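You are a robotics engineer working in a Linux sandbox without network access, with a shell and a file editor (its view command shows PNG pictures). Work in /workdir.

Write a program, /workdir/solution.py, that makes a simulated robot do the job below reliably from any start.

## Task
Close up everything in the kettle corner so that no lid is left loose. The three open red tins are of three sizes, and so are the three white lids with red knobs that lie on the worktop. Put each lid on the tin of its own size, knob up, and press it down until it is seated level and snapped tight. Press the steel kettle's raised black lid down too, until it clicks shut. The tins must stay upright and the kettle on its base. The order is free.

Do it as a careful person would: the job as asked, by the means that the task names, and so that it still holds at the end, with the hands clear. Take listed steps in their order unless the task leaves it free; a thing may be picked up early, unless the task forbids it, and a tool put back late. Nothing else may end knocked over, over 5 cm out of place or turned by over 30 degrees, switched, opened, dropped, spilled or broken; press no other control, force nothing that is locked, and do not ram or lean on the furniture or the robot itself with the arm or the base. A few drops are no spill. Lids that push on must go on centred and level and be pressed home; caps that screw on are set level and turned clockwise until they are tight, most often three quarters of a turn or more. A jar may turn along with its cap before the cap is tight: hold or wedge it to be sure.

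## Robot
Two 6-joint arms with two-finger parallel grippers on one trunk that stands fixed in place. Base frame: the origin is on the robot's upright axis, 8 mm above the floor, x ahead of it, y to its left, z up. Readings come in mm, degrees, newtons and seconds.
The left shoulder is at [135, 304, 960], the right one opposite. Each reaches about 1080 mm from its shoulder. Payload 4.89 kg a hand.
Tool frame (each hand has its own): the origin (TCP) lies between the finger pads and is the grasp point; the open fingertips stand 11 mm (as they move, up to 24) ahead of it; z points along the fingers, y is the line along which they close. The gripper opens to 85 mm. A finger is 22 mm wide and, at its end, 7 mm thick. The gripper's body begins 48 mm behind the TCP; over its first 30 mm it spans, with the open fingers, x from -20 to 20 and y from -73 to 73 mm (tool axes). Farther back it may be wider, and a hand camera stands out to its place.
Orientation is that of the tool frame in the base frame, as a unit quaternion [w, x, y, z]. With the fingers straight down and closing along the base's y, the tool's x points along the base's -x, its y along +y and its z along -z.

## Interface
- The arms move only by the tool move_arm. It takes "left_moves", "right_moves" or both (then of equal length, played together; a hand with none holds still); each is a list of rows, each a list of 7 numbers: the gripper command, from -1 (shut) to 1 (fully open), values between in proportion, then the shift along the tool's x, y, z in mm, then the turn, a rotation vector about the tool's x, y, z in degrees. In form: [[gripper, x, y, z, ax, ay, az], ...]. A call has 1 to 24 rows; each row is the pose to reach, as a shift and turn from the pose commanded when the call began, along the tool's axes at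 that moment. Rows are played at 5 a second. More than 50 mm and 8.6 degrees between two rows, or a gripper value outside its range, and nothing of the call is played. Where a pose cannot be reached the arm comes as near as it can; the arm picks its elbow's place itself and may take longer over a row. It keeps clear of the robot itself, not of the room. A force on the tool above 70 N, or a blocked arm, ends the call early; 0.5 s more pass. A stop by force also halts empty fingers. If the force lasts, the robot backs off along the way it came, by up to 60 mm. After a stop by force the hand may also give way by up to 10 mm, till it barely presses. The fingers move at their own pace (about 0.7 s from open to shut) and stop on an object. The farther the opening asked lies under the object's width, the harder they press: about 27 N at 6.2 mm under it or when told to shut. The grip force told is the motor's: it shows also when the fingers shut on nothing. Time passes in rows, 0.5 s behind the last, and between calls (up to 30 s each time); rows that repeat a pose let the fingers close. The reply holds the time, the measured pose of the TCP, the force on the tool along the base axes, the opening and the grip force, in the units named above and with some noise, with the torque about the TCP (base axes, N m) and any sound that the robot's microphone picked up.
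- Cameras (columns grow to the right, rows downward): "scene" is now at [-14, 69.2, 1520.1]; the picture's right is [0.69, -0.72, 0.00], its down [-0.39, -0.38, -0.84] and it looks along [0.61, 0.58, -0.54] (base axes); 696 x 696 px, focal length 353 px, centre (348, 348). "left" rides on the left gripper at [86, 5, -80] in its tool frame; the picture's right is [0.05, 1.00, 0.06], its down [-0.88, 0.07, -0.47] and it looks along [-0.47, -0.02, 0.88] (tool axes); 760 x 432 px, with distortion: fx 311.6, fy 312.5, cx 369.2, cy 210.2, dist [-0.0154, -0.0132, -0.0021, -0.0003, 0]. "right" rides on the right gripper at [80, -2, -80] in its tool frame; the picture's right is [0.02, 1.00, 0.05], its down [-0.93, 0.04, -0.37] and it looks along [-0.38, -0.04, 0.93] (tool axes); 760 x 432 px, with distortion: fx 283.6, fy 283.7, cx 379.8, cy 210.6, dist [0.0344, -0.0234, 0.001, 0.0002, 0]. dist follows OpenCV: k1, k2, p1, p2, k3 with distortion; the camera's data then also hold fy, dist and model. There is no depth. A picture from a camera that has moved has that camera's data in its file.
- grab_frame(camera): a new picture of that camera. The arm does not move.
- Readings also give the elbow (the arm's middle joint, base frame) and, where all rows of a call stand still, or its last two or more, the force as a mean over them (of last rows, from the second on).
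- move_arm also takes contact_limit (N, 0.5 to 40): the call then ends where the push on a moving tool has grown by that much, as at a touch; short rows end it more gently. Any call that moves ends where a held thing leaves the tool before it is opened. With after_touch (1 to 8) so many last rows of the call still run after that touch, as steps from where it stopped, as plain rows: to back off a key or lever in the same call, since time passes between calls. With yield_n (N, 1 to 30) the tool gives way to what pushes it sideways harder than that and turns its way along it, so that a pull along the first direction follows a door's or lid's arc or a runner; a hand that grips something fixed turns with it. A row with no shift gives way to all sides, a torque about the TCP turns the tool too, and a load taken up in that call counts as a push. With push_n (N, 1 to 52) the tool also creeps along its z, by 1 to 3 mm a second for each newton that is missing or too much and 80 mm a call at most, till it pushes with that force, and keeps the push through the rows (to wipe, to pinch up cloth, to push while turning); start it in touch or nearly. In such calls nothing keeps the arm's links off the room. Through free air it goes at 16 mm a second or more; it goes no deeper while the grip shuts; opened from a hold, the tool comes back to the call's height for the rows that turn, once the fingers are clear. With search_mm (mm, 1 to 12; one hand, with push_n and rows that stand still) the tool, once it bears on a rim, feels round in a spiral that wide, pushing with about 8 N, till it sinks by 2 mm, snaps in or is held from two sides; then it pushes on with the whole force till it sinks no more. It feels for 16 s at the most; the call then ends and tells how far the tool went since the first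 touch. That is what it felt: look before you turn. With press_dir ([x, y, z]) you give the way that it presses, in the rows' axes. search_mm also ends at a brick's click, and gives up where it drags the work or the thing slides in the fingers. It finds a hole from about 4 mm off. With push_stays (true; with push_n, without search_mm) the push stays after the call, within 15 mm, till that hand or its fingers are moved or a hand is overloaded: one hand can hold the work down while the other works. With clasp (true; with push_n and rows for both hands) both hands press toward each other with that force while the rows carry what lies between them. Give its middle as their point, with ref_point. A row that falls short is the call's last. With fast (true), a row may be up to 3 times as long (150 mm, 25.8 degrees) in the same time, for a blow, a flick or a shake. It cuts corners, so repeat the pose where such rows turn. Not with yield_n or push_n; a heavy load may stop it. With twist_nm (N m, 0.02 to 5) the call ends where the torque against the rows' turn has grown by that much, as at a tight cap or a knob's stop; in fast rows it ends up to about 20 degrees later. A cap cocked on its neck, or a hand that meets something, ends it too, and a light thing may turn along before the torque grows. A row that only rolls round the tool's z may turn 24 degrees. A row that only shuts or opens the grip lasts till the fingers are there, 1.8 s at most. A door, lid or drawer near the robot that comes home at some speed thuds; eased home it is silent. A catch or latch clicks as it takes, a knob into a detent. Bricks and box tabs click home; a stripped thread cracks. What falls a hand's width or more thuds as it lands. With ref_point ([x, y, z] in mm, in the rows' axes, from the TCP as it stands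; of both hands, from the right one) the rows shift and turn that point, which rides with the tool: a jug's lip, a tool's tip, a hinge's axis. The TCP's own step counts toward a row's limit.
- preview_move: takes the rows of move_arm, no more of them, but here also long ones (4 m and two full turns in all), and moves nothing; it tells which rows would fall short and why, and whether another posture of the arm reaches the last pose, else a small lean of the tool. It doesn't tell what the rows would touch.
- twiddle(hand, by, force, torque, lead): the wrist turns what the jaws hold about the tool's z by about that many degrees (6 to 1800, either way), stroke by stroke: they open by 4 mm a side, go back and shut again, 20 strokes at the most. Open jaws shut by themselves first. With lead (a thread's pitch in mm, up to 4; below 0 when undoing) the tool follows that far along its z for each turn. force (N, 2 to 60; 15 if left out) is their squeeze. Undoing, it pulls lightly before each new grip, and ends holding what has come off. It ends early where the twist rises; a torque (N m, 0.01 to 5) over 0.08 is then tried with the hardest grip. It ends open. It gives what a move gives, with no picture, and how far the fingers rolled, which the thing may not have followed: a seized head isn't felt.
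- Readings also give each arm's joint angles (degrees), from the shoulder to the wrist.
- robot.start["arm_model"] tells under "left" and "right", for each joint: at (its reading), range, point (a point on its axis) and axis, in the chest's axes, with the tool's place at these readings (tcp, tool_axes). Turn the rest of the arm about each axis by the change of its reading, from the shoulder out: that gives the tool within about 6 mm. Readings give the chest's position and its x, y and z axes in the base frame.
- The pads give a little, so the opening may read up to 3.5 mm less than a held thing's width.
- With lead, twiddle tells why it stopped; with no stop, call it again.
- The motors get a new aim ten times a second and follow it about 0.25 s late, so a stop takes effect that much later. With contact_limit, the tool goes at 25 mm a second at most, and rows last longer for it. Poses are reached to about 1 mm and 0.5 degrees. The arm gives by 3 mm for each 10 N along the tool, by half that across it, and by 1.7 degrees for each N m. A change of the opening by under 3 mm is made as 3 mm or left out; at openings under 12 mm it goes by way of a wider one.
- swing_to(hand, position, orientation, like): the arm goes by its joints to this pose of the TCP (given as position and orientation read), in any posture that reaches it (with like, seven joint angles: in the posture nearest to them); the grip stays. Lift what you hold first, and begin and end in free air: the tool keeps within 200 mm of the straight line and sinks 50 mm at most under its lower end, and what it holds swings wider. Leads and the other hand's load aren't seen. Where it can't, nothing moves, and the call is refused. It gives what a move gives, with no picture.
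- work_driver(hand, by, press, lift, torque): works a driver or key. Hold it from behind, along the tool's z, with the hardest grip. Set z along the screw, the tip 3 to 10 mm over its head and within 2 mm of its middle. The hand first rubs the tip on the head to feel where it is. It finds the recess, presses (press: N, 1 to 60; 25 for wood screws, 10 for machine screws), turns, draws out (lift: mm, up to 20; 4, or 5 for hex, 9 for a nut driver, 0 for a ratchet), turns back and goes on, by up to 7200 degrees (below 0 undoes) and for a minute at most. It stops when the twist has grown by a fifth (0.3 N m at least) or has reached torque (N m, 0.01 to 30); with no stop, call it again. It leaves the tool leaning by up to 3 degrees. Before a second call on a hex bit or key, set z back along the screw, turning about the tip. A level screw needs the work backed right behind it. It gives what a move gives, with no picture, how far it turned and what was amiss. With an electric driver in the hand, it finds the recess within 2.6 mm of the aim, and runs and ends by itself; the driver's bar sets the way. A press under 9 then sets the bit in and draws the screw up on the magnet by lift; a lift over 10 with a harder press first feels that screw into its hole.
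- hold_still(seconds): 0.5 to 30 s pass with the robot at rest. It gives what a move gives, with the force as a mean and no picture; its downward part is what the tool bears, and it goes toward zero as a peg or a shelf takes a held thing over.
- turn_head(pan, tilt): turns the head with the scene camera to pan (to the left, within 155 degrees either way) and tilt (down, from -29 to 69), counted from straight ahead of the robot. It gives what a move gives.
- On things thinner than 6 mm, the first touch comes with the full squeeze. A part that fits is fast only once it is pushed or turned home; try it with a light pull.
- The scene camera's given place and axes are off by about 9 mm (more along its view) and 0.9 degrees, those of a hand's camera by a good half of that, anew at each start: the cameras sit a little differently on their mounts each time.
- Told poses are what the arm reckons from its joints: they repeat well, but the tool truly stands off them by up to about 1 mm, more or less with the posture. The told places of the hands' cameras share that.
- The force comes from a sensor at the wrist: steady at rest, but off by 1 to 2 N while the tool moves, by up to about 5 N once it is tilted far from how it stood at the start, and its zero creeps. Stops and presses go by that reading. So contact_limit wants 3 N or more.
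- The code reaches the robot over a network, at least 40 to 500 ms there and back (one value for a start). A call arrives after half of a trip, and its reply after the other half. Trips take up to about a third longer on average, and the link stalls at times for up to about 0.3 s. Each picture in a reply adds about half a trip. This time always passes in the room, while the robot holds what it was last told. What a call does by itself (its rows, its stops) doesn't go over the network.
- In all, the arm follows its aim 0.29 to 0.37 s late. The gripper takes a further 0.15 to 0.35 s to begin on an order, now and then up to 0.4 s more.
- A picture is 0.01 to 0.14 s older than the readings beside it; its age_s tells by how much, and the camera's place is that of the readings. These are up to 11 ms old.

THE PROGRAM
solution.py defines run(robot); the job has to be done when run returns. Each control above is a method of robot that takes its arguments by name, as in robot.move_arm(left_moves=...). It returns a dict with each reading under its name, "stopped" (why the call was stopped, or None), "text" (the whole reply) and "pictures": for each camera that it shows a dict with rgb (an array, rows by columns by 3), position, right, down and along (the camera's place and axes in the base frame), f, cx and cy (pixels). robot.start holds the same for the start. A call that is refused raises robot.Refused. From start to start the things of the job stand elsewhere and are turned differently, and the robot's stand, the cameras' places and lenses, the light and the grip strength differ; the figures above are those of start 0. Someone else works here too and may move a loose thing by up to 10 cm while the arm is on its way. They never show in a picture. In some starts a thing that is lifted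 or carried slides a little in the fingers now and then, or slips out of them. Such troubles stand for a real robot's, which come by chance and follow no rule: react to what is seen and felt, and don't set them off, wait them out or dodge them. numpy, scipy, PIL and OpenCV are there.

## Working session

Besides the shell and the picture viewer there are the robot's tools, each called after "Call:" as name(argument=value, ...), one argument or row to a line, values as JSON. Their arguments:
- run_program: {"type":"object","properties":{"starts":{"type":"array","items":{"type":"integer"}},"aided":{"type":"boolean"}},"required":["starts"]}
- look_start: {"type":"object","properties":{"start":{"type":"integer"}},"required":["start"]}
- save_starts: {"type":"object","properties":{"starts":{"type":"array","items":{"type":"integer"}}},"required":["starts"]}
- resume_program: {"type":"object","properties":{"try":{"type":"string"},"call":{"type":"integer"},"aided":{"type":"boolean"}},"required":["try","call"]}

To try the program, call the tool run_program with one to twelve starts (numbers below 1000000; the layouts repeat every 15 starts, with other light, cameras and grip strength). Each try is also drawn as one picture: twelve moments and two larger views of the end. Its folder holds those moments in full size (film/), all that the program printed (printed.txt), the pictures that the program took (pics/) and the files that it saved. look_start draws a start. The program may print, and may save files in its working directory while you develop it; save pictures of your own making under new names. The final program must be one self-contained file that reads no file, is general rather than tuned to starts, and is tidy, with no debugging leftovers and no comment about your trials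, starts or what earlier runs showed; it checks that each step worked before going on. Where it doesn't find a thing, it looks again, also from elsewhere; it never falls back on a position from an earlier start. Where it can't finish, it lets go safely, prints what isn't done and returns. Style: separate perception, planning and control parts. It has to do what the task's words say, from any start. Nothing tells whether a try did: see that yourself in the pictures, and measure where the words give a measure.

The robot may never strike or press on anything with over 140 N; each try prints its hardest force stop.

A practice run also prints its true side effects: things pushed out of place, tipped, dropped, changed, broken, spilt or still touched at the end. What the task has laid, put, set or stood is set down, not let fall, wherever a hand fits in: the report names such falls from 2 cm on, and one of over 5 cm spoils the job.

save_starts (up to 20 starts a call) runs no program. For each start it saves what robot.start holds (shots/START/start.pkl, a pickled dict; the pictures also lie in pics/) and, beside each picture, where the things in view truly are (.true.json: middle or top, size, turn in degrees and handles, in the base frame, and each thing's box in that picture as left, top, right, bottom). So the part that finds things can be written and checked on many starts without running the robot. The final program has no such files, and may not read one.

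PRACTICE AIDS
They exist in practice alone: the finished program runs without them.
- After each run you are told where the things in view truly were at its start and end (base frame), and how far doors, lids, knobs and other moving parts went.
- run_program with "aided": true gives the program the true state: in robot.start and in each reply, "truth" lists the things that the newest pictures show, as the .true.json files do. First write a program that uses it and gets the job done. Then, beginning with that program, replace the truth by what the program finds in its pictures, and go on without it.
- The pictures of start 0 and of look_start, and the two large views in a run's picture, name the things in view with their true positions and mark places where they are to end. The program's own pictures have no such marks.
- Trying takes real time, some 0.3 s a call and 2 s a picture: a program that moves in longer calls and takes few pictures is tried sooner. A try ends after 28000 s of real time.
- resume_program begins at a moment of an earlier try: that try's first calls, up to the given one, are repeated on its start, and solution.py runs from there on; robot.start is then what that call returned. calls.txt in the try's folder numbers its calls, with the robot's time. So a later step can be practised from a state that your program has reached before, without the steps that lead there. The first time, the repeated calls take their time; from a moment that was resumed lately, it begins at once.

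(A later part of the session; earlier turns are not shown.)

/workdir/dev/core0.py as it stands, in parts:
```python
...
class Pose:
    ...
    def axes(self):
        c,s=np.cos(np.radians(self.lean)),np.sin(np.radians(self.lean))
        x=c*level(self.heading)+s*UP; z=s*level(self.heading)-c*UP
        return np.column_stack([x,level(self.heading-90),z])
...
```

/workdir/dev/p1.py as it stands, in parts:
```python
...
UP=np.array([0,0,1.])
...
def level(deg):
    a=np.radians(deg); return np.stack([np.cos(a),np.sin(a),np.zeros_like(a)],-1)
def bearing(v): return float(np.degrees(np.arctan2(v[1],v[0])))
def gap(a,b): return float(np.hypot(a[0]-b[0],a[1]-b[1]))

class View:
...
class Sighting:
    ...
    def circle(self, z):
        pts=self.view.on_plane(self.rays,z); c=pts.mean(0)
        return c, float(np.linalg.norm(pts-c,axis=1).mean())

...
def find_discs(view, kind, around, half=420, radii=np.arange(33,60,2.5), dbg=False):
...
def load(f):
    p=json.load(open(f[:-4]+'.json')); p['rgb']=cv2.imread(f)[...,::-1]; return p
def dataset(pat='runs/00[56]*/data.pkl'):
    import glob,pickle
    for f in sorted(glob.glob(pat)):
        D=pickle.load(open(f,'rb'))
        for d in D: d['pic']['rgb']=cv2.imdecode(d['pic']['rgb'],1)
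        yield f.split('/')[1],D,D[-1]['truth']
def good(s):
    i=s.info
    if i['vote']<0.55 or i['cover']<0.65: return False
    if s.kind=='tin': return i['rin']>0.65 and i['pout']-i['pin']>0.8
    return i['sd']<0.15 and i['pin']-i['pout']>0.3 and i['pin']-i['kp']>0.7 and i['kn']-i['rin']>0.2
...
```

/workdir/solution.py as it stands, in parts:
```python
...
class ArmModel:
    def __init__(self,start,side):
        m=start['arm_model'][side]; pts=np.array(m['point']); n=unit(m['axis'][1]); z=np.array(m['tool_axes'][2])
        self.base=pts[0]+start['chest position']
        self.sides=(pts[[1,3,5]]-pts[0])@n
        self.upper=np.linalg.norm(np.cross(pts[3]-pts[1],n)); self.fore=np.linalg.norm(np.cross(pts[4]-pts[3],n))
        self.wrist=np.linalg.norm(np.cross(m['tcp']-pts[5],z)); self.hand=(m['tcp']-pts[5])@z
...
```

```bash
cd /workdir; cat > dev/t4.py <<'E'
import sys,time,warnings,pickle; sys.path.insert(0,'dev'); warnings.simplefilter('ignore')
from p1 import *
np.set_printoptions(precision=0,suppress=True,linewidth=250)
def go(name,pic,T):
    v=View(pic); c=800*level(bearing(v.axes[:,2])); o=''
    P=[]
    for kind,z in(('tin',1005),('lid',902)):
        for s in find_discs(v,kind,c+z*UP,half=600):
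            if good(s): P.append(s.circle(z)[0]); o+=kind[0]
    C=np.mean([T[n+' tin']['centre'] for n in('salt','tea','sugar')],0)
    print(name,o,(np.mean(P,0)-C)[:2] if P else None, max(gap(p,C) for p in P)//1 if P else 0,end=' | ')
for i in range(20):
    s=pickle.load(open(f'shots/{i}/start.pkl','rb')); T={t['name']:t for t in json.load(open(f'shots/{i}/pics/000_scene.true.json'))['things']}
    go(i,s['pictures']['scene'],T)
print()
for name,D,T in dataset(): go(name,D[0]['pic'],T)
E
python3 dev/t4.py
```

```text
0 tttlll [21. 42.] 304.0 | 1 tttlll [26. 37.] 308.0 | 2 tttlll [34. 60.] 329.0 | 3 tttll [-39.   8.] 244.0 | 4 ttttll [-65.  35.] 330.0 | 5 tttlll [39. 22.] 314.0 | 6 tttll [-35.  11.] 287.0 | 7 tttlll [18. 32.] 288.0 | 8 tttlll [36. 29.] 327.0 | 9 tttlll [13. 29.] 359.0 | 10 tttll [-43.  18.] 326.0 | 11 tttll [ 11. -43.] 345.0 | 12 tttll [-57.  15.] 238.0 | 13 tttlll [42. 37.] 328.0 | 14 tttlll [55. 13.] 327.0 | 15 tttlll [-10.  58.] 311.0 | 16 tttlll [64. 35.] 353.0 | 17 tttlll [27. 37.] 313.0 | 18 tttll [-60.  -2.] 249.0 | 19 ttttll [-78. -38.] 326.0 | 
005_start0 tttlll [21. 42.] 304.0 | 005_start2 tttlll [34. 60.] 328.0 | 006_start10 ttttll [-73. -23.] 326.0 | 006_start18 ttttll [-87.  13.] 249.0 | 006_start4 ttttll [-79. -43.] 341.0 | 006_start5 tttlll [39. 22.] 314.0 | 006_start6 tttll [-35.  11.] 287.0 | 006_start9 tttlll [13. 29.] 358.0 | 
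```

```bash
cd /workdir; mkdir -p src; cat > src/0_head.py <<'E'
"""Close the kettle's lid and snap each white lid onto the red tin of its own size.

Perception  finds round lids, tin rims and the kettle in the pictures.
Planning    picks hands, hand poses and routes that are in reach and clear of things.
Control     drives one hand: free moves, moves to a touch, gripping and pressing.
The job     ties them together, checks every step and tries again where one fails.

Lengths are in mm, angles in degrees, forces in newtons, places in the base frame.
"""
import itertools
from dataclasses import dataclass, field, replace

import cv2
import numpy as np
from scipy import ndimage
from scipy.optimize import least_squares, minimize
from scipy.spatial.transform import Rotation

UP = np.array([0.0, 0.0, 1.0])

# Rough heights that only aim the first looks; the true ones are measured.
USUAL_WORKTOP = 905.0
USUAL_TIN_HEIGHT = 105.0

TIN_COUNT = 3
LID_OVERHANG = 5.0      # a lid's radius beyond the inner radius of its tin
LID_THICKNESS = 4.5
KNOB_MIDDLE = 16.0      # a knob's widest part, above the lid's upper face
KNOB_TOP = 23.0
KNOB_WIDTHS = (18.0, 28.0)

FINGER_LENGTH = 23.5    # from the TCP to the tips of nearly shut fingers
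FINGER_HALF_WIDTH = 11.0
FULL_OPENING = 85.0
PICK_OPENING = 48.0


class StepFailed(Exception):
    """A step did not have the effect that it should have had."""


def unit(v):
    return v / np.linalg.norm(v, axis=-1, keepdims=True)


def level(degrees):
    """Level unit vector(s) with the given bearing(s)."""
    a = np.radians(degrees)
    return np.stack([np.cos(a), np.sin(a), np.zeros_like(a)], -1)


def bearing(v):
    return float(np.degrees(np.arctan2(v[1], v[0])))


def gap(a, b):
    """Distance between two places as seen from above."""
    return float(np.hypot(a[0] - b[0], a[1] - b[1]))


def at_height(point, z):
    return np.array([point[0], point[1], z])


E
cat > src/1_perception.py <<'E'
# ======================================================================================
# Perception
# ======================================================================================

class View:
    """A picture and its camera; mount corrects the told camera (shift, then turn)."""

    def __init__(self, picture, mount=(0.0,) * 6):
        self.rgb = np.asarray(picture["rgb"], np.float32)
        axes = np.column_stack([picture[k] for k in ("right", "down", "along")])
        self.told = np.array(picture["position"], float), Rotation.from_matrix(axes).as_matrix()
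        self.focal = np.array([picture["f"], picture.get("fy", picture["f"])])
        self.middle = np.array([picture["cx"], picture["cy"]])
        self.dist = np.array(picture.get("dist", np.zeros(5)), float)
        self.remount(np.array(mount))

    def remount(self, mount):
        position, axes = self.told
        self.position = position + axes @ mount[:3]
        self.axes = axes @ Rotation.from_rotvec(mount[3:], degrees=True).as_matrix()

    def rays(self, points):
        """Directions to the points, in the camera's axes."""
        return unit((points - self.position) @ self.axes)

    def pixels(self, rays):
        depth = np.maximum(rays[..., 2], 0.1)
        x, y = rays[..., 0] / depth, rays[..., 1] / depth
        k1, k2, p1, p2, k3 = self.dist
        r2 = np.minimum(x * x + y * y, 1.3 * np.sum((self.middle / self.focal) ** 2))
        gain = 1 + r2 * (k1 + r2 * (k2 + r2 * k3))
        bent = np.stack([x * gain + 2 * p1 * x * y + p2 * (r2 + 2 * x * x),
                         y * gain + 2 * p2 * x * y + p1 * (r2 + 2 * y * y)], -1)
        return np.where(rays[..., 2:] > 0.1, bent * self.focal + self.middle - 0.5, -100.0)

    def colours(self, points):
        """Colours at a two-dimensional array of points; NaN outside the picture."""
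        pixels = self.pixels(self.rays(points)).astype(np.float32)
        return cv2.remap(self.rgb, pixels, None, cv2.INTER_LINEAR, borderValue=(np.nan,) * 3)

    def on_plane(self, rays, z):
        """Where the rays meet the level plane at height z."""
        ways = rays @ self.axes.T
        return self.position + ways * (z - self.position[2]) / ways[..., 2:]

    def grain(self, point):
        """Size of a pixel at the point."""
        return max((point - self.position) @ self.axes[:, 2], 50.0) / self.focal[0]


@dataclass(eq=False)
class Disc:
    """A level circle: the upper face of a "lid", or the inner edge of the rim of a "tin"."""
    kind: str
    centre: np.ndarray
    radius: float


@dataclass(eq=False)
class Sighting:
    """The outline of a disc in one view, as a cone of rays."""
    kind: str
    view: View
    rays: np.ndarray

    def disc(self, z):
        """The disc that was seen, if it lies at height z."""
        points = self.view.on_plane(self.rays, z)
        centre = points.mean(0)
        return Disc(self.kind, centre, float(np.linalg.norm(points - centre, axis=1).mean()))


def paleness(rgb):
    """Lowest on red paint, highest on white; wood and the black hob lie between."""
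    return 2.5 * np.log(rgb[..., 1] + 10) - 1.5 * np.log(rgb[..., 0] + 10)


def redness(rgb):
    return np.log((rgb[..., 0] + 10) / (rgb[..., 1] + 10))


def lightness(rgb):
    """Sets black plastic off from wood, steel and wall."""
    return np.log(rgb[..., 0] + 10)


def typical(values):
    """Median of the values that lie inside the picture."""
    values = values[np.isfinite(values)]
    return np.median(values) if values.size else np.nan


def plane_grid(centre, half, step):
    ticks = step * np.arange(-np.ceil(half / step), np.ceil(half / step) + 1)
    x, y = np.meshgrid(ticks, ticks)
    return centre + np.stack([x, y, np.zeros_like(x)], -1)


def circle_votes(plane, radius, step):
    """For each cell of a map, the share of a circle round it on which the map rises outward."""
    dy, dx = np.nan_to_num(np.gradient(cv2.GaussianBlur(plane, (5, 5), 0.9)))
    slope = np.sqrt(dx * dx + dy * dy + 0.06 ** 2)
    cells = plane_grid(np.zeros(3), radius + 2 * step, step)
    distance = np.linalg.norm(cells, axis=-1) + 1e-6
    ring = np.clip(1 - np.abs(distance - radius) / step, 0, 1)
    ring /= ring.sum() * distance
    return sum(cv2.filter2D(d / slope, -1, ring * cells[..., i], borderType=cv2.BORDER_CONSTANT)
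               for i, d in enumerate((dx, dy)))


def peaks(votes, apart):
    """Cells of the local maxima, the highest first."""
    cells = np.argwhere((votes > 0.1) & (votes == ndimage.maximum_filter(votes, apart)))
    return sorted(map(tuple, cells), key=lambda cell: -votes[cell])


def find_edges(view, kind, outline, spokes, span):
    """How far out along each spoke the edge lies from the outline, and whether it is distinct."""
    grain = view.grain(outline.mean(0))
    step = grain / 4
    offsets = np.arange(-span - 2 * grain, span + 2 * grain, step)
    rgb = view.colours(outline[:, None] + spokes[:, None] * offsets[:, None])
    profile = -rgb[..., 1] / 100 if kind == "lid" else paleness(rgb)
    rise = np.nan_to_num(ndimage.gaussian_filter1d(profile, 2.5, axis=1, order=1, mode="nearest"))
    k = np.argmax(rise * (np.abs(offsets) < span), 1).clip(1, len(offsets) - 2)
    before, top, after = (rise[np.arange(len(k)), k + i] for i in (-1, 0, 1))
    fine = np.clip(0.5 * (before - after) / np.minimum(before - 2 * top + after, -1e-9), -1, 1)
    return offsets[k] + step * fine, top > max(0.15 * np.percentile(top, 80), 1e-3)


def trace_disc(view, disc):
    """Fit a roughly known disc to its edge; also tell on what share of it the edge was found."""
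    spokes = level(np.arange(0, 360, 4.0))
    design = np.column_stack([spokes[:, :2], np.ones(len(spokes))])
    grain = view.grain(disc.centre)
    slack = 0.5 + 0.6 * grain
    for span in (5, 2, 2):
        outline = disc.centre + disc.radius * spokes
        edge, distinct = find_edges(view, disc.kind, outline, spokes, span + 2 * grain)
        if distinct.mean() < 0.3:
            return disc, 0.0
        fit = np.zeros(3)
        for width in (4 * slack + 2.5, 3 * slack + 1.5, 2 * slack + 0.5) + (1.5 * slack,) * 3:
            weight = distinct * np.clip(1 - ((edge - design @ fit) / width) ** 2, 0, 1)
            fit = np.linalg.lstsq(design * weight[:, None], edge * weight, rcond=None)[0]
        disc = Disc(disc.kind, disc.centre + at_height(fit, 0), disc.radius + fit[2])
    return disc, np.mean(distinct & (np.abs(edge - design @ fit) < slack))


def has_right_colours(view, disc):
    """A tin is deep red inside; a lid is plain white with a red knob over its middle."""
    spokes = level(np.arange(0, 360, 10.0))[:, None]
    rgb = view.colours(disc.centre + spokes * disc.radius * np.c_[[0.55, 0.7, 0.85, 1.25]])
    face, border, outside = rgb[:, :3], rgb[:, 2], rgb[:, 3]
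    pale, red = typical(paleness(border)), typical(redness(border))
    if disc.kind == "tin":
        return red > 0.6 and typical(paleness(outside)) - pale > 0.7
    knob = view.colours(disc.centre + KNOB_TOP * UP + spokes * np.c_[[2.0, 5.0]])
    return (typical(np.abs(paleness(face) - typical(paleness(face)))) < 0.17
            and pale - typical(paleness(outside)) > 0.25
            and pale - typical(paleness(knob)) > 0.6
            and typical(redness(knob)) - red > 0.15)


def find_discs(view, kind, around, half=450.0, radii=np.arange(33, 60, 2.5)):
    """Sightings of lids or open tins in the level square about a place."""
    step = 2.5
    grid = plane_grid(around, half, step)
    plane = paleness(view.colours(grid)) * (1 if kind == "tin" else -1)
    votes = np.array([circle_votes(plane, radius, step) for radius in radii])
    best, size = votes.max(0), votes.argmax(0)
    found = []
    for cell in peaks(best * (best > 0.5), 25):
        disc, share = trace_disc(view, Disc(kind, grid[cell], radii[size[cell]]))
        if share > 0.62 and has_right_colours(view, disc):
            outline = disc.centre + disc.radius * level(np.arange(0, 360, 45.0))
            found.append(Sighting(kind, view, view.rays(outline)))
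    return found


def find_lids_and_tins(view, around, half=450.0):
    """Sightings of both kinds about a place on the worktop."""
    return (find_discs(view, "lid", around + LID_THICKNESS * UP, half, np.arange(36, 76, 2.5))
            + find_discs(view, "tin", around + USUAL_TIN_HEIGHT * UP, half))


def find_work_area(view):
    """Rough middle of the lids and tins that the head camera sees, or None."""
    ahead = at_height(800 * level(bearing(view.axes[:, 2])), USUAL_WORKTOP)
    places = [s.disc(USUAL_WORKTOP + USUAL_TIN_HEIGHT * (s.kind == "tin")).centre
              for s in find_lids_and_tins(view, ahead, 600.0)]
    return at_height(np.mean(places, 0), USUAL_WORKTOP) if len(places) >= 2 else None


def triangulate(sightings):
    normal, target = np.zeros((3, 3)), np.zeros(3)
    for s in sightings:
        way = unit(s.disc(0.0).centre - s.view.position)
        across = np.eye(3) - np.outer(way, way)
        normal += across
        target += across @ s.view.position
    return np.linalg.lstsq(normal, target, rcond=None)[0]


def group_sightings(sightings):
    """Sort sightings from several views into groups that each show one disc."""
    def agreeing(a, b):
        centre = triangulate([a, b])
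        if not -60 < centre[2] - USUAL_WORKTOP < 200:
            return []
        radius = a.disc(centre[2]).radius
        seen = [(s, s.disc(centre[2])) for s in left if s.kind == a.kind]
        return [s for s, d in seen if gap(d.centre, centre) < 12 and abs(d.radius - radius) < 3]

    left, groups = list(sightings), []
    while True:
        best = max((agreeing(a, b) for a, b in itertools.combinations(left, 2)
                    if a.kind == b.kind and gap(a.view.position, b.view.position) > 60),
                   key=len, default=[])
        if len(best) < 2:
            return groups
        groups.append(best)
        left = [s for s in left if s not in best]


def measure_discs(groups, views):
    """Fit the discs, and the error in the camera's mount, to all sightings at once."""
    mount_spread = np.array([3.0, 3.0, 6.0, 0.35, 0.35, 0.35])

    def misfits(x):
        for view in views:
            view.remount(x[:6] * mount_spread)
        parts = [x[:6]]
        for group, (*centre, radius) in zip(groups, x[6:].reshape(-1, 4)):
            for s in group:
                off = np.linalg.norm(s.view.on_plane(s.rays, centre[2]) - centre, axis=1) - radius
                parts.append(off / (0.6 if s.kind == "lid" else 1.0))
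        return np.concatenate(parts)

    guess = [np.zeros(6)]
    for group in groups:
        centre = triangulate(group)
        guess.append([*centre, group[0].disc(centre[2]).radius])
    x = least_squares(misfits, np.concatenate(guess), loss="soft_l1", f_scale=2.0).x
    misfits(x)
    discs = [Disc(g[0].kind, row[:3], row[3]) for g, row in zip(groups, x[6:].reshape(-1, 4))]
    return discs, x[:6] * mount_spread


def find_again(view, disc, others):
    """Where the view shows a known disc now, or None; sightings of the others are passed over."""
    def misfit(sighting, known):
        seen = sighting.disc(known.centre[2])
        return abs(seen.radius - known.radius) + gap(seen.centre, known.centre) / 100

    matches = []
    for s in find_discs(view, disc.kind, disc.centre, 210.0, disc.radius + np.array([-1, 1.5])):
        rivals = [misfit(s, other) for other in others if other.kind == disc.kind]
        seen = s.disc(disc.centre[2])
        if abs(seen.radius - disc.radius) < 3 and misfit(s, disc) < min(rivals, default=np.inf):
            matches.append((misfit(s, disc), seen.centre))
    return min(matches, key=lambda match: match[0])[1] if matches else None


def find_held_lid(view, lid):
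    """Centre of a lid in the fingers, given where it is thought to be."""
    disc, share = trace_disc(view, lid)
    if share < 0.4:
        return None
    return view.position + (disc.centre - view.position) * lid.radius / disc.radius


@dataclass
class Kettle:
    """A jug kettle: foot is the middle of its base on the worktop, yaw its handle's bearing."""
    foot: np.ndarray
    yaw: float
    scale: float = 1.0
    raised: bool = True

    BASE_RADIUS = 86.0
    HANDLE = np.array([(105, 66), (117, 90), (117, 115), (117, 140), (117, 165), (115, 190),
                       (100, 208)], float)
    HINGE = (61.0, 225.0)
    LID_RADIUS = 57.0
    LID_KNOB = (72.0, 29.0)
    OPEN_ANGLE = 82.0

    def point(self, out, up, aside=0.0):
        """A point of the kettle: out toward the handle, up, and aside along the hinge."""
        return self.foot + self.scale * (out * level(self.yaw) + up * UP
                                         + aside * level(self.yaw + 90))

    def lid_point(self, angle, along, above, aside=0.0):
        """A point of the lid when open by angle: along it from the hinge, and above its face."""
        c, s = np.cos(np.radians(angle)), np.sin(np.radians(angle))
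        return self.point(self.HINGE[0] - c * along + s * above,
                          self.HINGE[1] + s * along + c * above, aside)


def kettle_evidence(views, kettle):
    """How well black parts show (-1 to 1) where the base, handle and raised lid should be."""
    def darker(view, part, *surroundings):
        light = lightness(view.colours(np.stack([part, *surroundings])))
        return np.tanh(2 * (light[1:].min(0) - light[0]))

    def across(view, curve):
        return unit(np.cross(np.gradient(curve, axis=0), curve - view.position))

    handle = kettle.point(kettle.HANDLE[:, :1], kettle.HANDLE[:, 1:])
    turn = np.radians(np.c_[-100:101:20])
    inset = kettle.LID_RADIUS - 5
    rim = kettle.lid_point(kettle.OPEN_ANGLE, kettle.LID_RADIUS + inset * np.cos(turn), 0.0,
                           inset * np.sin(turn))
    parts = []
    for view in views:
        near = kettle.scale * level(bearing(view.position - kettle.foot) + np.arange(-75, 76, 10))
        beside = 19 * across(view, handle)
        beyond = 13 * across(view, rim)
        beyond *= np.sign(np.sum(beyond * (rim - rim.mean(0)), 1, keepdims=True))
        parts.append([darker(view, *(kettle.foot + (kettle.BASE_RADIUS + out) * near + up * UP
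                                     for out, up in ((-4, 18), (6, 0), (-14, 50)))),
                      darker(view, handle, handle + beside, handle - beside),
                      darker(view, rim, rim + beyond)])
    parts = [np.concatenate(part) for part in zip(*parts)]
    return np.array([np.nansum(p) / (np.isfinite(p).sum() + 0.1 * len(p)) for p in parts])


def find_kettle(views, around):
    """The kettle near a place on the worktop, or None."""
    def fitted(foot):
        yaw = max(range(0, 360, 6), key=lambda y: kettle_evidence(views, Kettle(foot, y)).sum())

        def varied(x):
            return Kettle(foot + at_height(x, 0), yaw + x[2], 1 + np.clip(x[3] / 200, -0.1, 0.1))

        options = {"initial_simplex": np.vstack([np.zeros(4), 5 * np.eye(4)]),
                   "xatol": 0.5, "fatol": 0.01}
        return varied(minimize(lambda x: -kettle_evidence(views, varied(x)).sum(), np.zeros(4),
                               method="Nelder-Mead", options=options).x)

    step = 6.0
    grid = plane_grid(around + 15 * UP, 600.0, step)
    votes = sum(circle_votes(lightness(v.colours(grid)), Kettle.BASE_RADIUS + 4, step)
                for v in views)
    kettles = [fitted(at_height(grid[cell], around[2])) for cell in peaks(votes, 11)[:8]]
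    scored = [(kettle_evidence(views, kettle), kettle) for kettle in kettles]
    scored = [(e, kettle) for e, kettle in scored if e[0] > 0.4 and e[1] > 0.3]
    if not scored:
        return None
    evidence, kettle = max(scored, key=lambda pair: pair[0].sum())
    return replace(kettle, raised=evidence[2] > 0.15)


E
cat > src/2_planning.py <<'E'
# ======================================================================================
# Planning
# ======================================================================================

LOOK_HEIGHT = 410.0     # of the TCP over the worktop: above all that stands on it
ROUTE_MARGIN = 25.0


@dataclass(eq=False)
class Pair:
    """A tin and the lid of its size."""
    tin: Disc
    lid: Disc
    closed: bool = False

    @property
    def name(self):
        return f"the tin of about {round(2 * self.tin.radius + 6, -1):.0f} mm"

    @property
    def seat(self):
        """Where the lid's centre is when it lies on the tin."""
        return self.tin.centre + LID_THICKNESS * UP


@dataclass
class Scene:
    """What is known of the worktop; middle is the middle of the work, at the worktop's height."""
    middle: np.ndarray
    discs: list = field(default_factory=list)
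    pairs: list = field(default_factory=list)
    kettle: Kettle = None

    def take_in(self, measured):
        """Merge measured discs with the known ones, by size; return those that were seen."""
        seen = []
        for disc in measured:
            known = next((d for d in self.discs
                          if d.kind == disc.kind and abs(d.radius - disc.radius) < 2.4), None)
            if known is None:
                self.discs.append(disc)
            else:
                known.centre = disc.centre
            seen.append(known or disc)
        for tin, lid in itertools.permutations(self.discs, 2):
            taken = any(p.tin is tin or p.lid is lid for p in self.pairs)
            if ((tin.kind, lid.kind) == ("tin", "lid") and not taken
                    and abs(lid.radius - tin.radius - LID_OVERHANG) < 2.4):
                self.pairs.append(Pair(tin, lid))
        return seen

    def columns(self, without=()):
        """What stands on the worktop, as upright cylinders: rows of x, y, radius, top."""
        rows = []
        for disc in self.discs:
            if disc not in without:
                x, y, z = disc.centre
                if disc.kind == "tin":
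                    rows.append([x, y, disc.radius + LID_OVERHANG, z])
                else:
                    rows += [[x, y, disc.radius, z], [x, y, KNOB_WIDTHS[1] / 2, z + KNOB_TOP]]
        if self.kettle is not None:
            parts = [(0, 45, 0, 88), (0, 235, 0, 72), (-11, 255, 0, 14), (0, 45, 0, 88),
                     (100, 225, 0, 30), (-100, 45, 0, 30)]
            if self.kettle.raised:
                parts += [(58, 340, 0, 24), (55, 330, 40, 18), (55, 330, -40, 18)]
            for out, up, aside, radius in parts:
                x, y, z = self.kettle.point(out, up, aside)
                rows.append([x, y, radius, z])
        return np.array(rows).reshape(-1, 4)

    def overhang(self, point):
        """How far a point lies outside the stretch of worktop that the known things mark out."""
        corners = self.columns()[:, :2].astype(np.float32)
        inside = cv2.pointPolygonTest(cv2.convexHull(corners), tuple(map(float, point[:2])), True)
        return max(0.0, -inside)


@dataclass(frozen=True, eq=False)
class Pose:
    """A hand pose. The fingers lean from straight down toward the heading, camera in front.

    The heading is not wrapped: it tells which way round the wrist has rolled.
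    """
    position: np.ndarray
    heading: float
    lean: float

    @property
    def axes(self):
        c, s = np.cos(np.radians(self.lean)), np.sin(np.radians(self.lean))
        ahead = level(self.heading)
        return np.column_stack([c * ahead + s * UP, level(self.heading - 90), s * ahead - c * UP])

    def point(self, local):
        return self.position + np.asarray(local) @ self.axes.T

    def shifted(self, shift):
        return replace(self, position=self.position + shift)

    def placing(self, local, target):
        """The same orientation, with a point of the tool frame brought to the target."""
        return self.shifted(target - self.point(local))

    def steps_to(self, goal, stride):
        """Poses on the straight way to the goal, each within one row's limits of the last."""
        shift = goal.position - self.position
        turn, tilt = goal.heading - self.heading, goal.lean - self.lean
        count = int(max(np.linalg.norm(shift) / stride, np.hypot(turn, tilt) / 7)) + 1
        return [Pose(self.position + t * shift, self.heading + t * turn, self.lean + t * tilt)
                for t in np.arange(1, count + 1) / count]


@dataclass
class Posture:
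    """How an arm stands for a pose."""
    stretch: float      # from the shoulder to the wrist
    ahead: float        # the level part of it
    roll: float         # of the last joint
    skew: float         # of the tool out of the arm's plane
    balls: np.ndarray   # cover forearm and wrist: rows of x, y, z, radius

    def excess(self, reserve=0.0):
        """How far it is too stretched, too folded, too rolled and too skewed."""
        return np.maximum(0, [self.stretch - 800 + 30 * reserve,
                              max(280 - self.stretch, 150 - self.ahead) + 80 * reserve,
                              abs(self.roll) - 170 + 12 * reserve,
                              abs(self.skew) - 42 + 12 * reserve])

    @property
    def possible(self):
        return not self.excess().any()


class Arm:
    """Closed-form kinematics of one arm, with its elbow up."""

    def __init__(self, start, side):
        model = start["arm_model"][side]
        points, tcp = np.array(model["point"]), np.array(model["tcp"])
        normal, tool_z = unit(np.array(model["axis"][1])), np.array(model["tool_axes"][2])
        self.base = points[0] + start["chest position"]
        self.outer = np.sign(self.base[1])
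        self.forearm_aside, self.wrist_aside = (points[[3, 5]] - points[0]) @ normal
        self.upper_arm = np.linalg.norm(np.cross(points[3] - points[1], normal))
        self.forearm = np.linalg.norm(np.cross(points[4] - points[3], normal))
        self.wrist = np.linalg.norm(np.cross(tcp - points[5], tool_z))
        self.hand = (tcp - points[5]) @ tool_z

    def posture(self, pose):
        x, _, z = pose.axes.T
        crossing = pose.position - self.hand * z
        sine = self.wrist_aside / max(gap(crossing, self.base), abs(self.wrist_aside))
        plane = bearing(crossing - self.base) - np.degrees(np.arcsin(sine))
        out, normal = level(plane), level(plane + 90)
        link = unit(np.cross(z, normal))
        corner = crossing - self.wrist * link
        ahead, up = (corner - self.base) @ out, corner[2] - self.base[2]
        stretch = np.hypot(ahead, up)
        cosine = (stretch ** 2 + self.upper_arm ** 2 - self.forearm ** 2) / (
            2 * stretch * self.upper_arm)
        rise = np.arctan2(up, ahead) + np.arccos(np.clip(cosine, -1, 1))
        elbow = (self.base + self.upper_arm * (np.cos(rise) * out + np.sin(rise) * UP)
                 + self.forearm_aside * normal)
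        forearm_end = corner + (self.forearm_aside - self.wrist_aside) * normal
        centres = np.vstack([np.linspace(elbow, forearm_end, 7), (forearm_end + corner) / 2,
                             corner, (corner + crossing) / 2, crossing])
        roll = np.degrees(np.arctan2(np.cross(x, link) @ z, x @ link))
        roll += 360 * round((pose.heading - plane - roll) / 360) - 180
        return Posture(stretch, ahead, roll, np.degrees(np.arcsin(z @ normal)),
                       np.column_stack([centres, np.full(len(centres), 58.0)]))

    def nearest(self, pose, reserve=0.4):
        """The pose, or one close to it that the arm reaches with some reserve."""
        for _ in range(150):
            posture = self.posture(pose)
            stretched, folded, rolled, skewed = posture.excess(reserve)
            if stretched or folded:
                out = level(bearing(pose.position - self.base))
                pose = pose.shifted(-6 * out if stretched else 6 * out)
            elif rolled:
                pose = replace(pose, heading=pose.heading - 2 * np.sign(posture.roll))
            elif skewed:
                pose = replace(pose, lean=pose.lean - 2)
            else:
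                break
        return pose

    def heading(self, target, turn):
        """The heading that is turned outward by this much from pointing at the target."""
        return bearing(target - self.base) + 180 - self.outer * (180 - turn)


@dataclass
class Space:
    """The room that one arm has: its hand, as balls in the tool frame, among the columns."""
    arm: Arm
    balls: np.ndarray
    columns: np.ndarray
    floor: float

    @classmethod
    def of(cls, arm, scene, opening, carried=None, without=()):
        """carried: the points of a held lid's outline, in the tool frame."""
        balls = [(0, 0, -65, 25), (0, 0, -105, 44), (0, 0, -150, 44), (0, 0, -195, 44),
                 (50, 0, -105, 25), (85, 0, -88, 30)]
        for side in (-1, 1):
            balls += [(0, side * opening / 2, 10, 13), (0, side * (opening / 2 + 4), -12, 15),
                      (0, side * (opening / 2 + 14), -36, 20),
                      (0, side * (opening / 4 + 32), -62, 23)]
        if carried is not None:
            balls += [(*point, 6) for point in carried]
        return cls(arm, np.array(balls, float), scene.columns(without), scene.middle[2])

    def room(self, pose, posture=None):
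        """Distance of the arm from each column and, last, from the worktop."""
        posture = posture or self.arm.posture(pose)
        hand = np.column_stack([pose.point(self.balls[:, :3]), self.balls[:, 3]])
        balls = np.vstack([hand, posture.balls])[:, None]
        aside = np.linalg.norm(balls[..., :2] - self.columns[:, :2], axis=-1) - self.columns[:, 2]
        above = balls[..., 2] - self.columns[:, 3]
        apart = np.where((aside > 0) & (above > 0), np.hypot(aside, above),
                         np.maximum(aside, above))
        return (np.hstack([apart, balls[..., 2] - self.floor]) - balls[..., 3]).min(0)

    def strain(self, pose):
        """Zero for an easy, roomy pose; more as it nears a limit; infinite beyond one."""
        posture = self.arm.posture(pose)
        if not posture.possible:
            return np.inf
        room = self.room(pose, posture)[:-1].min(initial=np.inf)
        if room < 2 or posture.balls[:, 2].min() < self.floor + 100:
            return np.inf
        return np.sum((posture.excess(1.0) / [30, 80, 12, 12]) ** 2) + max(0, 2 - room / 20) ** 2

    def route(self, start, goal, lowest=-np.inf):
        """Waypoints to the goal: up, across at the lowest height that is clear, and down."""
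        needed = np.minimum(ROUTE_MARGIN, np.minimum(self.room(start), self.room(goal)) - 1.5)

        def passable(a, b):
            for pose in a.steps_to(b, 15.0):
                posture = self.arm.posture(pose)
                if posture.excess(-0.2).any() or (self.room(pose, posture) < needed).any():
                    return False
            return True

        def lifted(pose, z, reserve):
            return self.arm.nearest(replace(pose, position=at_height(pose.position, z)), reserve)

        base = max(start.position[2], goal.position[2], lowest)
        heights = np.arange(base, max(base, self.floor + LOOK_HEIGHT) + 30, 25.0)
        for reserve, z in itertools.product((0.0, 0.5, 2.0), heights):
            way = [start, lifted(start, z, reserve), lifted(goal, z, reserve), goal]
            halfway = way[1].steps_to(way[2], 15.0)
            way.insert(2, self.arm.nearest(halfway[len(halfway) // 2], reserve))
            if all(passable(a, b) for a, b in zip(way, way[1:])):
                return way[1:]
        raise StepFailed("there is no clear way for the arm")


def rest_pose(arm, worktop):
    """High in front of its own shoulder, out of the other arm's way."""
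    place = arm.base + [290, -80 * arm.outer, 0]
    return Pose(at_height(place, worktop + LOOK_HEIGHT + 15), 180 - 90 * arm.outer, 0.0)


def survey_poses(arm, middle, camera_pitch):
    """Looks at the work that differ enough in place, heading and lean to calibrate the camera."""
    toward = bearing(middle - arm.base)
    poses = []
    for aside, back, turn, lean in ((-130, 130, 75, 3), (-130, 150, 25, 20), (0, 100, 15, 8),
                                    (140, 150, 15, 20), (0, 200, 15, 26)):
        place = middle + arm.outer * aside * level(toward + 90) - back * level(toward)
        poses.append(arm.nearest(Pose(place + LOOK_HEIGHT * UP, arm.heading(middle, turn),
                                      camera_pitch + lean), 0.7))
    return poses


def orientations(arm, target, lean):
    """Poses at the target with this lean, for all headings that the wrist may roll to."""
    return [Pose(target, arm.heading(target, turn), lean) for turn in range(0, 390, 10)]


def grip_point(lean):
    """Centre of a gripped lid in the tool frame: knob between the pads, tips just above it."""
    c, s = np.cos(np.radians(lean)), np.sin(np.radians(lean))
    depth = (KNOB_MIDDLE - 2.0 - FINGER_HALF_WIDTH * s) / c
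    return np.array([-KNOB_MIDDLE * s, 0.0, FINGER_LENGTH - depth + KNOB_MIDDLE * c])


def plan_pick(space, pair, heading):
    """Ways to take a lid so that it can also be seated, as (cost, gripping pose)."""
    def options(target, lean):
        poses = [p.placing(grip_point(lean), target) for p in orientations(space.arm, target, lean)]
        costs = [space.strain(p) + space.strain(p.shifted(25 * UP)) for p in poses]
        return [(cost, pose) for cost, pose in zip(costs, poses) if np.isfinite(cost)]

    plans = []
    for lean in range(0, 55, 6):
        seats = options(pair.seat, lean)
        for cost, pose in options(pair.lid.centre, lean) if seats else []:
            cost += min(c + abs(seat.heading - pose.heading) / 150 for c, seat in seats)
            plans.append((cost + ((lean - 18) / 25) ** 2 + abs(pose.heading - heading) / 300, pose))
    return plans


def plan_seat(space, pair, pose, held):
    """The best pose that puts a held lid on its tin; the lean stays, to keep the lid level."""
    def cost(seat):
        return (space.strain(seat) + space.strain(seat.shifted(20 * UP))
                + abs(seat.heading - pose.heading) / 150)

    seats = [p.placing(held, pair.seat)
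             for p in [pose] + orientations(space.arm, pair.seat, pose.lean)]
    seat = min(seats, key=cost)
    if not np.isfinite(cost(seat)):
        raise StepFailed("the tin is out of reach with this grip")
    return seat


def plan_tin_look(space, scene, camera, pair, seat, held, coming_from):
    """Poses beside the seat from which the camera sees the tin's rim past the held lid."""
    def share_seen(pose):
        rim = pair.tin.centre + (pair.tin.radius + 6) * level(np.arange(0, 360, 15.0))
        eye, lid = pose.point(camera.position), pose.point(held)
        passing = eye + (rim - eye) * (lid[2] - eye[2]) / (rim[:, 2:] - eye[2])
        past_lid = np.linalg.norm(passing - lid, axis=1) > pair.lid.radius
        local = (rim - pose.position) @ pose.axes
        at_tips = camera.position + (local - camera.position) * (
            FINGER_LENGTH - camera.position[2]) / np.maximum(local[:, 2:] - camera.position[2], 1)
        pixels = camera.pixels(camera.rays(local))
        inside = np.all((pixels > 4) & (pixels < np.array(camera.rgb.shape[1::-1]) - 5), axis=1)
        return np.mean(past_lid & inside & (at_tips[:, 0] > -20))

    looks = []
    apart = pair.tin.radius + pair.lid.radius
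    for way, out, up in itertools.product(range(0, 360, 20), (12, 30), (20, 45, 70, 110)):
        pose = seat.shifted((apart + out) * level(way) + up * UP)
        share = share_seen(pose)
        if share > 0.7:
            eye = pose.point(camera.position)
            slant = gap(eye, pair.tin.centre) / (eye[2] - pair.tin.centre[2])
            looks.append((10 * (1 - share) + 2 * slant + up / 100 + space.strain(pose) / 2
                          + scene.overhang(pose.point(held)) / 25
                          + gap(pose.position, coming_from) / 300, pose))
    return [pose for cost, pose in sorted(looks, key=lambda look: look[0]) if np.isfinite(cost)]


def kettle_sweep(kettle, pose):
    """Poses that bring shut fingers from behind the raised lid, round its hinge, over its knob."""
    along, above = kettle.LID_KNOB
    fingertips = (0.0, 0.0, FINGER_LENGTH - 8)
    places = [kettle.lid_point(kettle.OPEN_ANGLE, along, above + 50)]
    places += [kettle.lid_point(angle, along, above + 20)
               for angle in np.linspace(kettle.OPEN_ANGLE, 12, 8)]
    return [pose.placing(fingertips, place) for place in places]


def kettle_press(kettle, pose):
    """The pose in which the fingers' lowest edge rests on the knob of the shut lid."""
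    edge = (-FINGER_HALF_WIDTH * min(1.0, pose.lean / 20), 0.0, FINGER_LENGTH - 1)
    return pose.placing(edge, kettle.lid_point(0.0, *kettle.LID_KNOB))


def plan_kettle(space, kettle, heading):
    """Ways to close the kettle, as (cost, a pose with the hand's orientation)."""
    plans = []
    for lean in range(10, 75, 10):
        for pose in orientations(space.arm, kettle.foot, lean):
            sweep = kettle_sweep(kettle, pose)
            postures = [space.arm.posture(p) for p in sweep[3::2] + [kettle_press(kettle, pose)]]
            if all(posture.possible for posture in postures):
                cost = (space.strain(sweep[0]) + max(p.excess(1.0)[0] for p in postures) / 30
                        + ((lean - 35) / 40) ** 2 + abs(pose.heading - heading) / 300)
                plans.append((cost, pose))
    return [plan for plan in plans if np.isfinite(plan[0])]


E
cat > src/3_control.py <<'E'
# ======================================================================================
# Control
# ======================================================================================

class Hand:
    """One hand with its camera."""

    def __init__(self, robot, side):
        self.robot, self.side = robot, side
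        self.arm = Arm(robot.start, side)
        self.reply = robot.start
        self.opening = FULL_OPENING
        self.sounds = ""
        self.mount = None       # correction of the camera, once it is calibrated
        self.lid = None         # the lid in the fingers ...
        self.held = None        # ... and its centre in the tool frame
        self.pose = Pose(np.zeros(3), 180.0, 0.0)
        self._adopt_measured_pose()
        self.camera = View(robot.start["pictures"][side])   # placed in the tool frame
        self.camera.position = (self.camera.position - self.pose.position) @ self.aimed_axes
        self.camera.axes = self.aimed_axes.T @ self.camera.axes

    def reading(self, name):
        return np.array(self.reply[f"{self.side}_{name}"], float)

    def measured(self):
        """Position and axes of the tool as last read."""
        w, x, y, z = self.reading("orientation")
        return self.reading("position"), Rotation.from_quat([x, y, z, w]).as_matrix()

    def to_tool(self, point):
        position, axes = self.measured()
        return (point - position) @ axes

    def to_base(self, local):
        position, axes = self.measured()
        return position + axes @ local

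    def grips_knob(self):
        return KNOB_WIDTHS[0] < self.reading("opening") < KNOB_WIDTHS[1]

    def _adopt_measured_pose(self):
        position, self.aimed_axes = self.measured()
        heading = bearing(self.aimed_axes[:, 1]) + 90
        heading += 360 * round((self.pose.heading - heading) / 360)
        self.pose = Pose(position, heading, np.degrees(np.arcsin(self.aimed_axes[2, 0])))

    def _play(self, poses, **options):
        """Play the poses as rows; tell why that stopped early, if it did."""
        grip = 2 * self.opening / FULL_OPENING - 1
        for first in range(0, len(poses), 24):
            batch = poses[first:first + 24]
            rows = []
            for pose in batch:
                shift = (pose.position - self.pose.position) @ self.aimed_axes
                turn = Rotation.from_matrix(self.aimed_axes.T @ pose.axes).as_rotvec(degrees=True)
                rows.append([grip, *shift.tolist(), *turn.tolist()])
            try:
                self.reply = self.robot.move_arm(**{f"{self.side}_moves": rows}, **options)
            except self.robot.Refused as refusal:
                raise StepFailed(f"a move was refused: {refusal}") from refusal
            self.sounds += f" {self.reply.get('heard', '')}"
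            if self.reply["stopped"]:
                self._adopt_measured_pose()
                return self.reply["stopped"]
            self.pose, self.aimed_axes = batch[-1], batch[-1].axes
        return None

    def _steps(self, waypoints, stride):
        legs = zip([self.pose, *waypoints], waypoints)
        return [pose for a, b in legs for pose in a.steps_to(b, stride)]

    def move(self, *waypoints):
        """Move through free air, and make sure of arriving with what is held."""
        stopped = self._play(self._steps(waypoints, 25.0 if self.lid else 40.0) + [waypoints[-1]])
        short = np.linalg.norm(self.reading("position") - waypoints[-1].position)
        if short > 1.5:
            self._adopt_measured_pose()
        if self.lid and not self.grips_knob():
            raise StepFailed("the lid slipped out of the fingers")
        if stopped or short > 8:
            raise StepFailed(stopped or f"the arm fell short by {short:.0f} mm")

    def feel(self, *waypoints, limit=4.0):
        """Move slowly until something is touched; tell whether it was."""
        return bool(self._play(self._steps(waypoints, 3.0), contact_limit=limit))

    def set_opening(self, opening):
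        if opening != self.opening:
            self.opening = opening
            self._play([self.pose])

    def press_until(self, sound):
        """Press straight down, harder step by step until the sound is heard, then ease off."""
        def push(force):
            down = (-UP @ self.aimed_axes).tolist()
            stopped = self._play([self.pose] * 8, push_n=force, press_dir=down)
            self._adopt_measured_pose()
            return not stopped

        touched_at = self.reading("position")[2]
        for force in (10.0, 20.0, 30.0, 40.0, 50.0):
            if not push(force) or sound in self.sounds or self.pose.position[2] < touched_at - 30:
                break
        push(1.5)
        return sound in self.sounds

    def look(self):
        reply = self.robot.grab_frame(camera=self.side)
        return View(reply["pictures"][self.side], np.zeros(6) if self.mount is None else self.mount)


E
cat > src/4_job.py <<'E'
# ======================================================================================
# The job
# ======================================================================================

class Job:
    ATTEMPTS = 5

    def __init__(self, robot):
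        self.robot = robot
        self.hands = [Hand(robot, side) for side in ("left", "right")]
        self.resting = set()
        self.scene = Scene(USUAL_WORKTOP * UP)
        self.kettle_shut = False

    # ---- getting about ----

    def space(self, hand, opening=None, without=()):
        outline = None
        if hand.lid:
            outline = hand.held + hand.lid.radius * level(np.arange(0, 360, 20.0)) @ hand.pose.axes
        return Space.of(hand.arm, self.scene,
                        hand.reading("opening") if opening is None else opening,
                        outline, (*without, hand.lid))

    def rest(self, hand):
        if hand not in self.resting:
            goal = rest_pose(hand.arm, self.scene.middle[2])
            hand.move(*self.space(hand).route(hand.pose, goal))
            self.resting.add(hand)

    def travel(self, hand, goal):
        """Bring a hand to a pose, with the other one out of the way."""
        for other in self.hands:
            if other is not hand:
                self.rest(other)
        self.resting.discard(hand)
        lowest = -np.inf
        if gap(hand.pose.position, goal.position) > 60:
            lowest = max((d.centre[2] + 55 for d in self.scene.discs if d.kind == "tin"),
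                         default=lowest)
        hand.move(*self.space(hand).route(hand.pose, goal, lowest))

    def choose(self, plan, tried):
        """The best hand and pose that plan(hand) offers; those like earlier tries rank lower."""
        def penalty(hand, pose):
            alike = sum(h is hand and abs(p.heading - pose.heading) < 15
                        and abs(p.lean - pose.lean) < 5 for h, p in tried)
            return alike + 0.3 * (hand.mount is None) + 0.2 * (hand in self.resting)

        offers = [(cost + penalty(hand, pose), hand, pose)
                  for hand in self.hands for cost, pose in plan(hand)]
        if not offers:
            raise StepFailed("neither hand can get at it")
        return min(offers, key=lambda offer: offer[0])[1:]

    # ---- looking ----

    def find_work(self):
        """Find the kettle corner with the head camera, looking round if need be."""
        middle = find_work_area(View(self.robot.start["pictures"]["scene"]))
        for pan in (0, 40, -40, 80, -80):
            if middle is not None:
                break
            for hand in self.hands:
                self.rest(hand)
            self.robot.turn_head(pan=pan, tilt=35)
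            middle = find_work_area(View(self.robot.grab_frame(camera="scene")["pictures"]["scene"]))
        if middle is None:
            raise StepFailed("no tins or lids are in sight")
        self.scene.middle = middle

    def survey(self, hand, middle=None):
        """Measure all that a hand's camera sees from several places; return the discs seen."""
        scene = self.scene
        middle = scene.middle if middle is None else at_height(middle, scene.middle[2])
        views = []
        for pose in survey_poses(hand.arm, middle, np.degrees(np.arccos(hand.camera.axes[2, 2]))):
            self.travel(hand, pose)
            hand.set_opening(FULL_OPENING)
            views.append(hand.look())
        groups = group_sightings([s for view in views for s in find_lids_and_tins(view, middle)])
        groups.sort(key=lambda group: views.index(group[-1].view))
        if sum(map(len, groups)) < 7:
            return []
        discs, hand.mount = measure_discs(groups, views)
        lids = [d.centre[2] - LID_THICKNESS for d in discs if d.kind == "lid"]
        if lids and not any(d.kind == "lid" for d in scene.discs):
            scene.middle = at_height(scene.middle, np.median(lids))
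        if not self.kettle_shut:
            scene.kettle = find_kettle(views, at_height(middle, scene.middle[2])) or scene.kettle
        return scene.take_in(discs)

    def find_everything(self):
        """Survey the work, from more places and with the other hand while something is missing."""
        scene = self.scene
        toward = bearing(scene.middle)
        hands = sorted(self.hands, key=lambda hand: gap(hand.arm.base, scene.middle))
        for aside, hand in itertools.product((0, 170, -170), hands):
            if len(scene.pairs) >= TIN_COUNT and scene.kettle is not None:
                return
            middle = scene.middle + aside * level(toward + 90)
            if hand is hands[0] or gap(hand.arm.base, middle) < 1000:
                self.survey(hand, middle)

    def refresh(self, hand, view):
        """Update the places of the known things that a view shows; return those things."""
        seen = []
        covered = {pair.lid: pair.tin for pair in self.scene.pairs if pair.closed}
        for disc in self.scene.discs:
            if disc is hand.lid or disc in covered.values():
                continue
            centre = find_again(view, disc, [d for d in self.scene.discs if d is not disc])
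            if centre is not None:
                disc.centre = centre
                seen.append(disc)
                if disc in covered:
                    covered[disc].centre = at_height(centre, covered[disc].centre[2])
        return seen

    def check_held_lid(self, hand, view):
        """See where the lid sits in the fingers now."""
        hand.lid.centre = hand.to_base(hand.held)
        centre = find_held_lid(view, hand.lid)
        if centre is None:
            raise StepFailed("the lid does not sit right in the fingers")
        hand.lid.centre, hand.held = centre, hand.to_tool(centre)

    # ---- the kettle ----

    def close_kettle(self, tried):
        scene = self.scene
        hand, pose = self.choose(
            lambda h: plan_kettle(self.space(h, 0.0), scene.kettle, h.pose.heading), tried)
        if hand.mount is None or tried:
            self.survey(hand)
        tried.append((hand, pose))
        kettle = scene.kettle
        sweep, press = kettle_sweep(kettle, pose), kettle_press(kettle, pose)
        hand.set_opening(0.0)
        hand.sounds = ""
        if kettle.raised:
            self.travel(hand, sweep[0])
            touched = hand.feel(*sweep[1:], limit=3.0 + 2 * len(tried))
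            if touched and gap(hand.pose.position, press.position) > 25:
                hand.move(hand.pose.shifted(20 * unit(level(kettle.yaw) + UP)))
                raise StepFailed("the lid does not give way")
            kettle.raised = False
        else:
            self.travel(hand, press.shifted(25 * UP))
        if not hand.feel(press.shifted(15 * UP), press.shifted(-30 * UP)):
            raise StepFailed("the fingers did not meet the lid")
        clicked = hand.press_until("click")
        hand.move(hand.arm.nearest(hand.pose.shifted(40 * UP), 0.0))
        if not clicked:
            raise StepFailed("the lid did not click")
        self.travel(hand, survey_poses(hand.arm, scene.middle, 30.0)[-1])
        kettle.raised = kettle_evidence([hand.look()], kettle)[2] > 0.25
        if kettle.raised:
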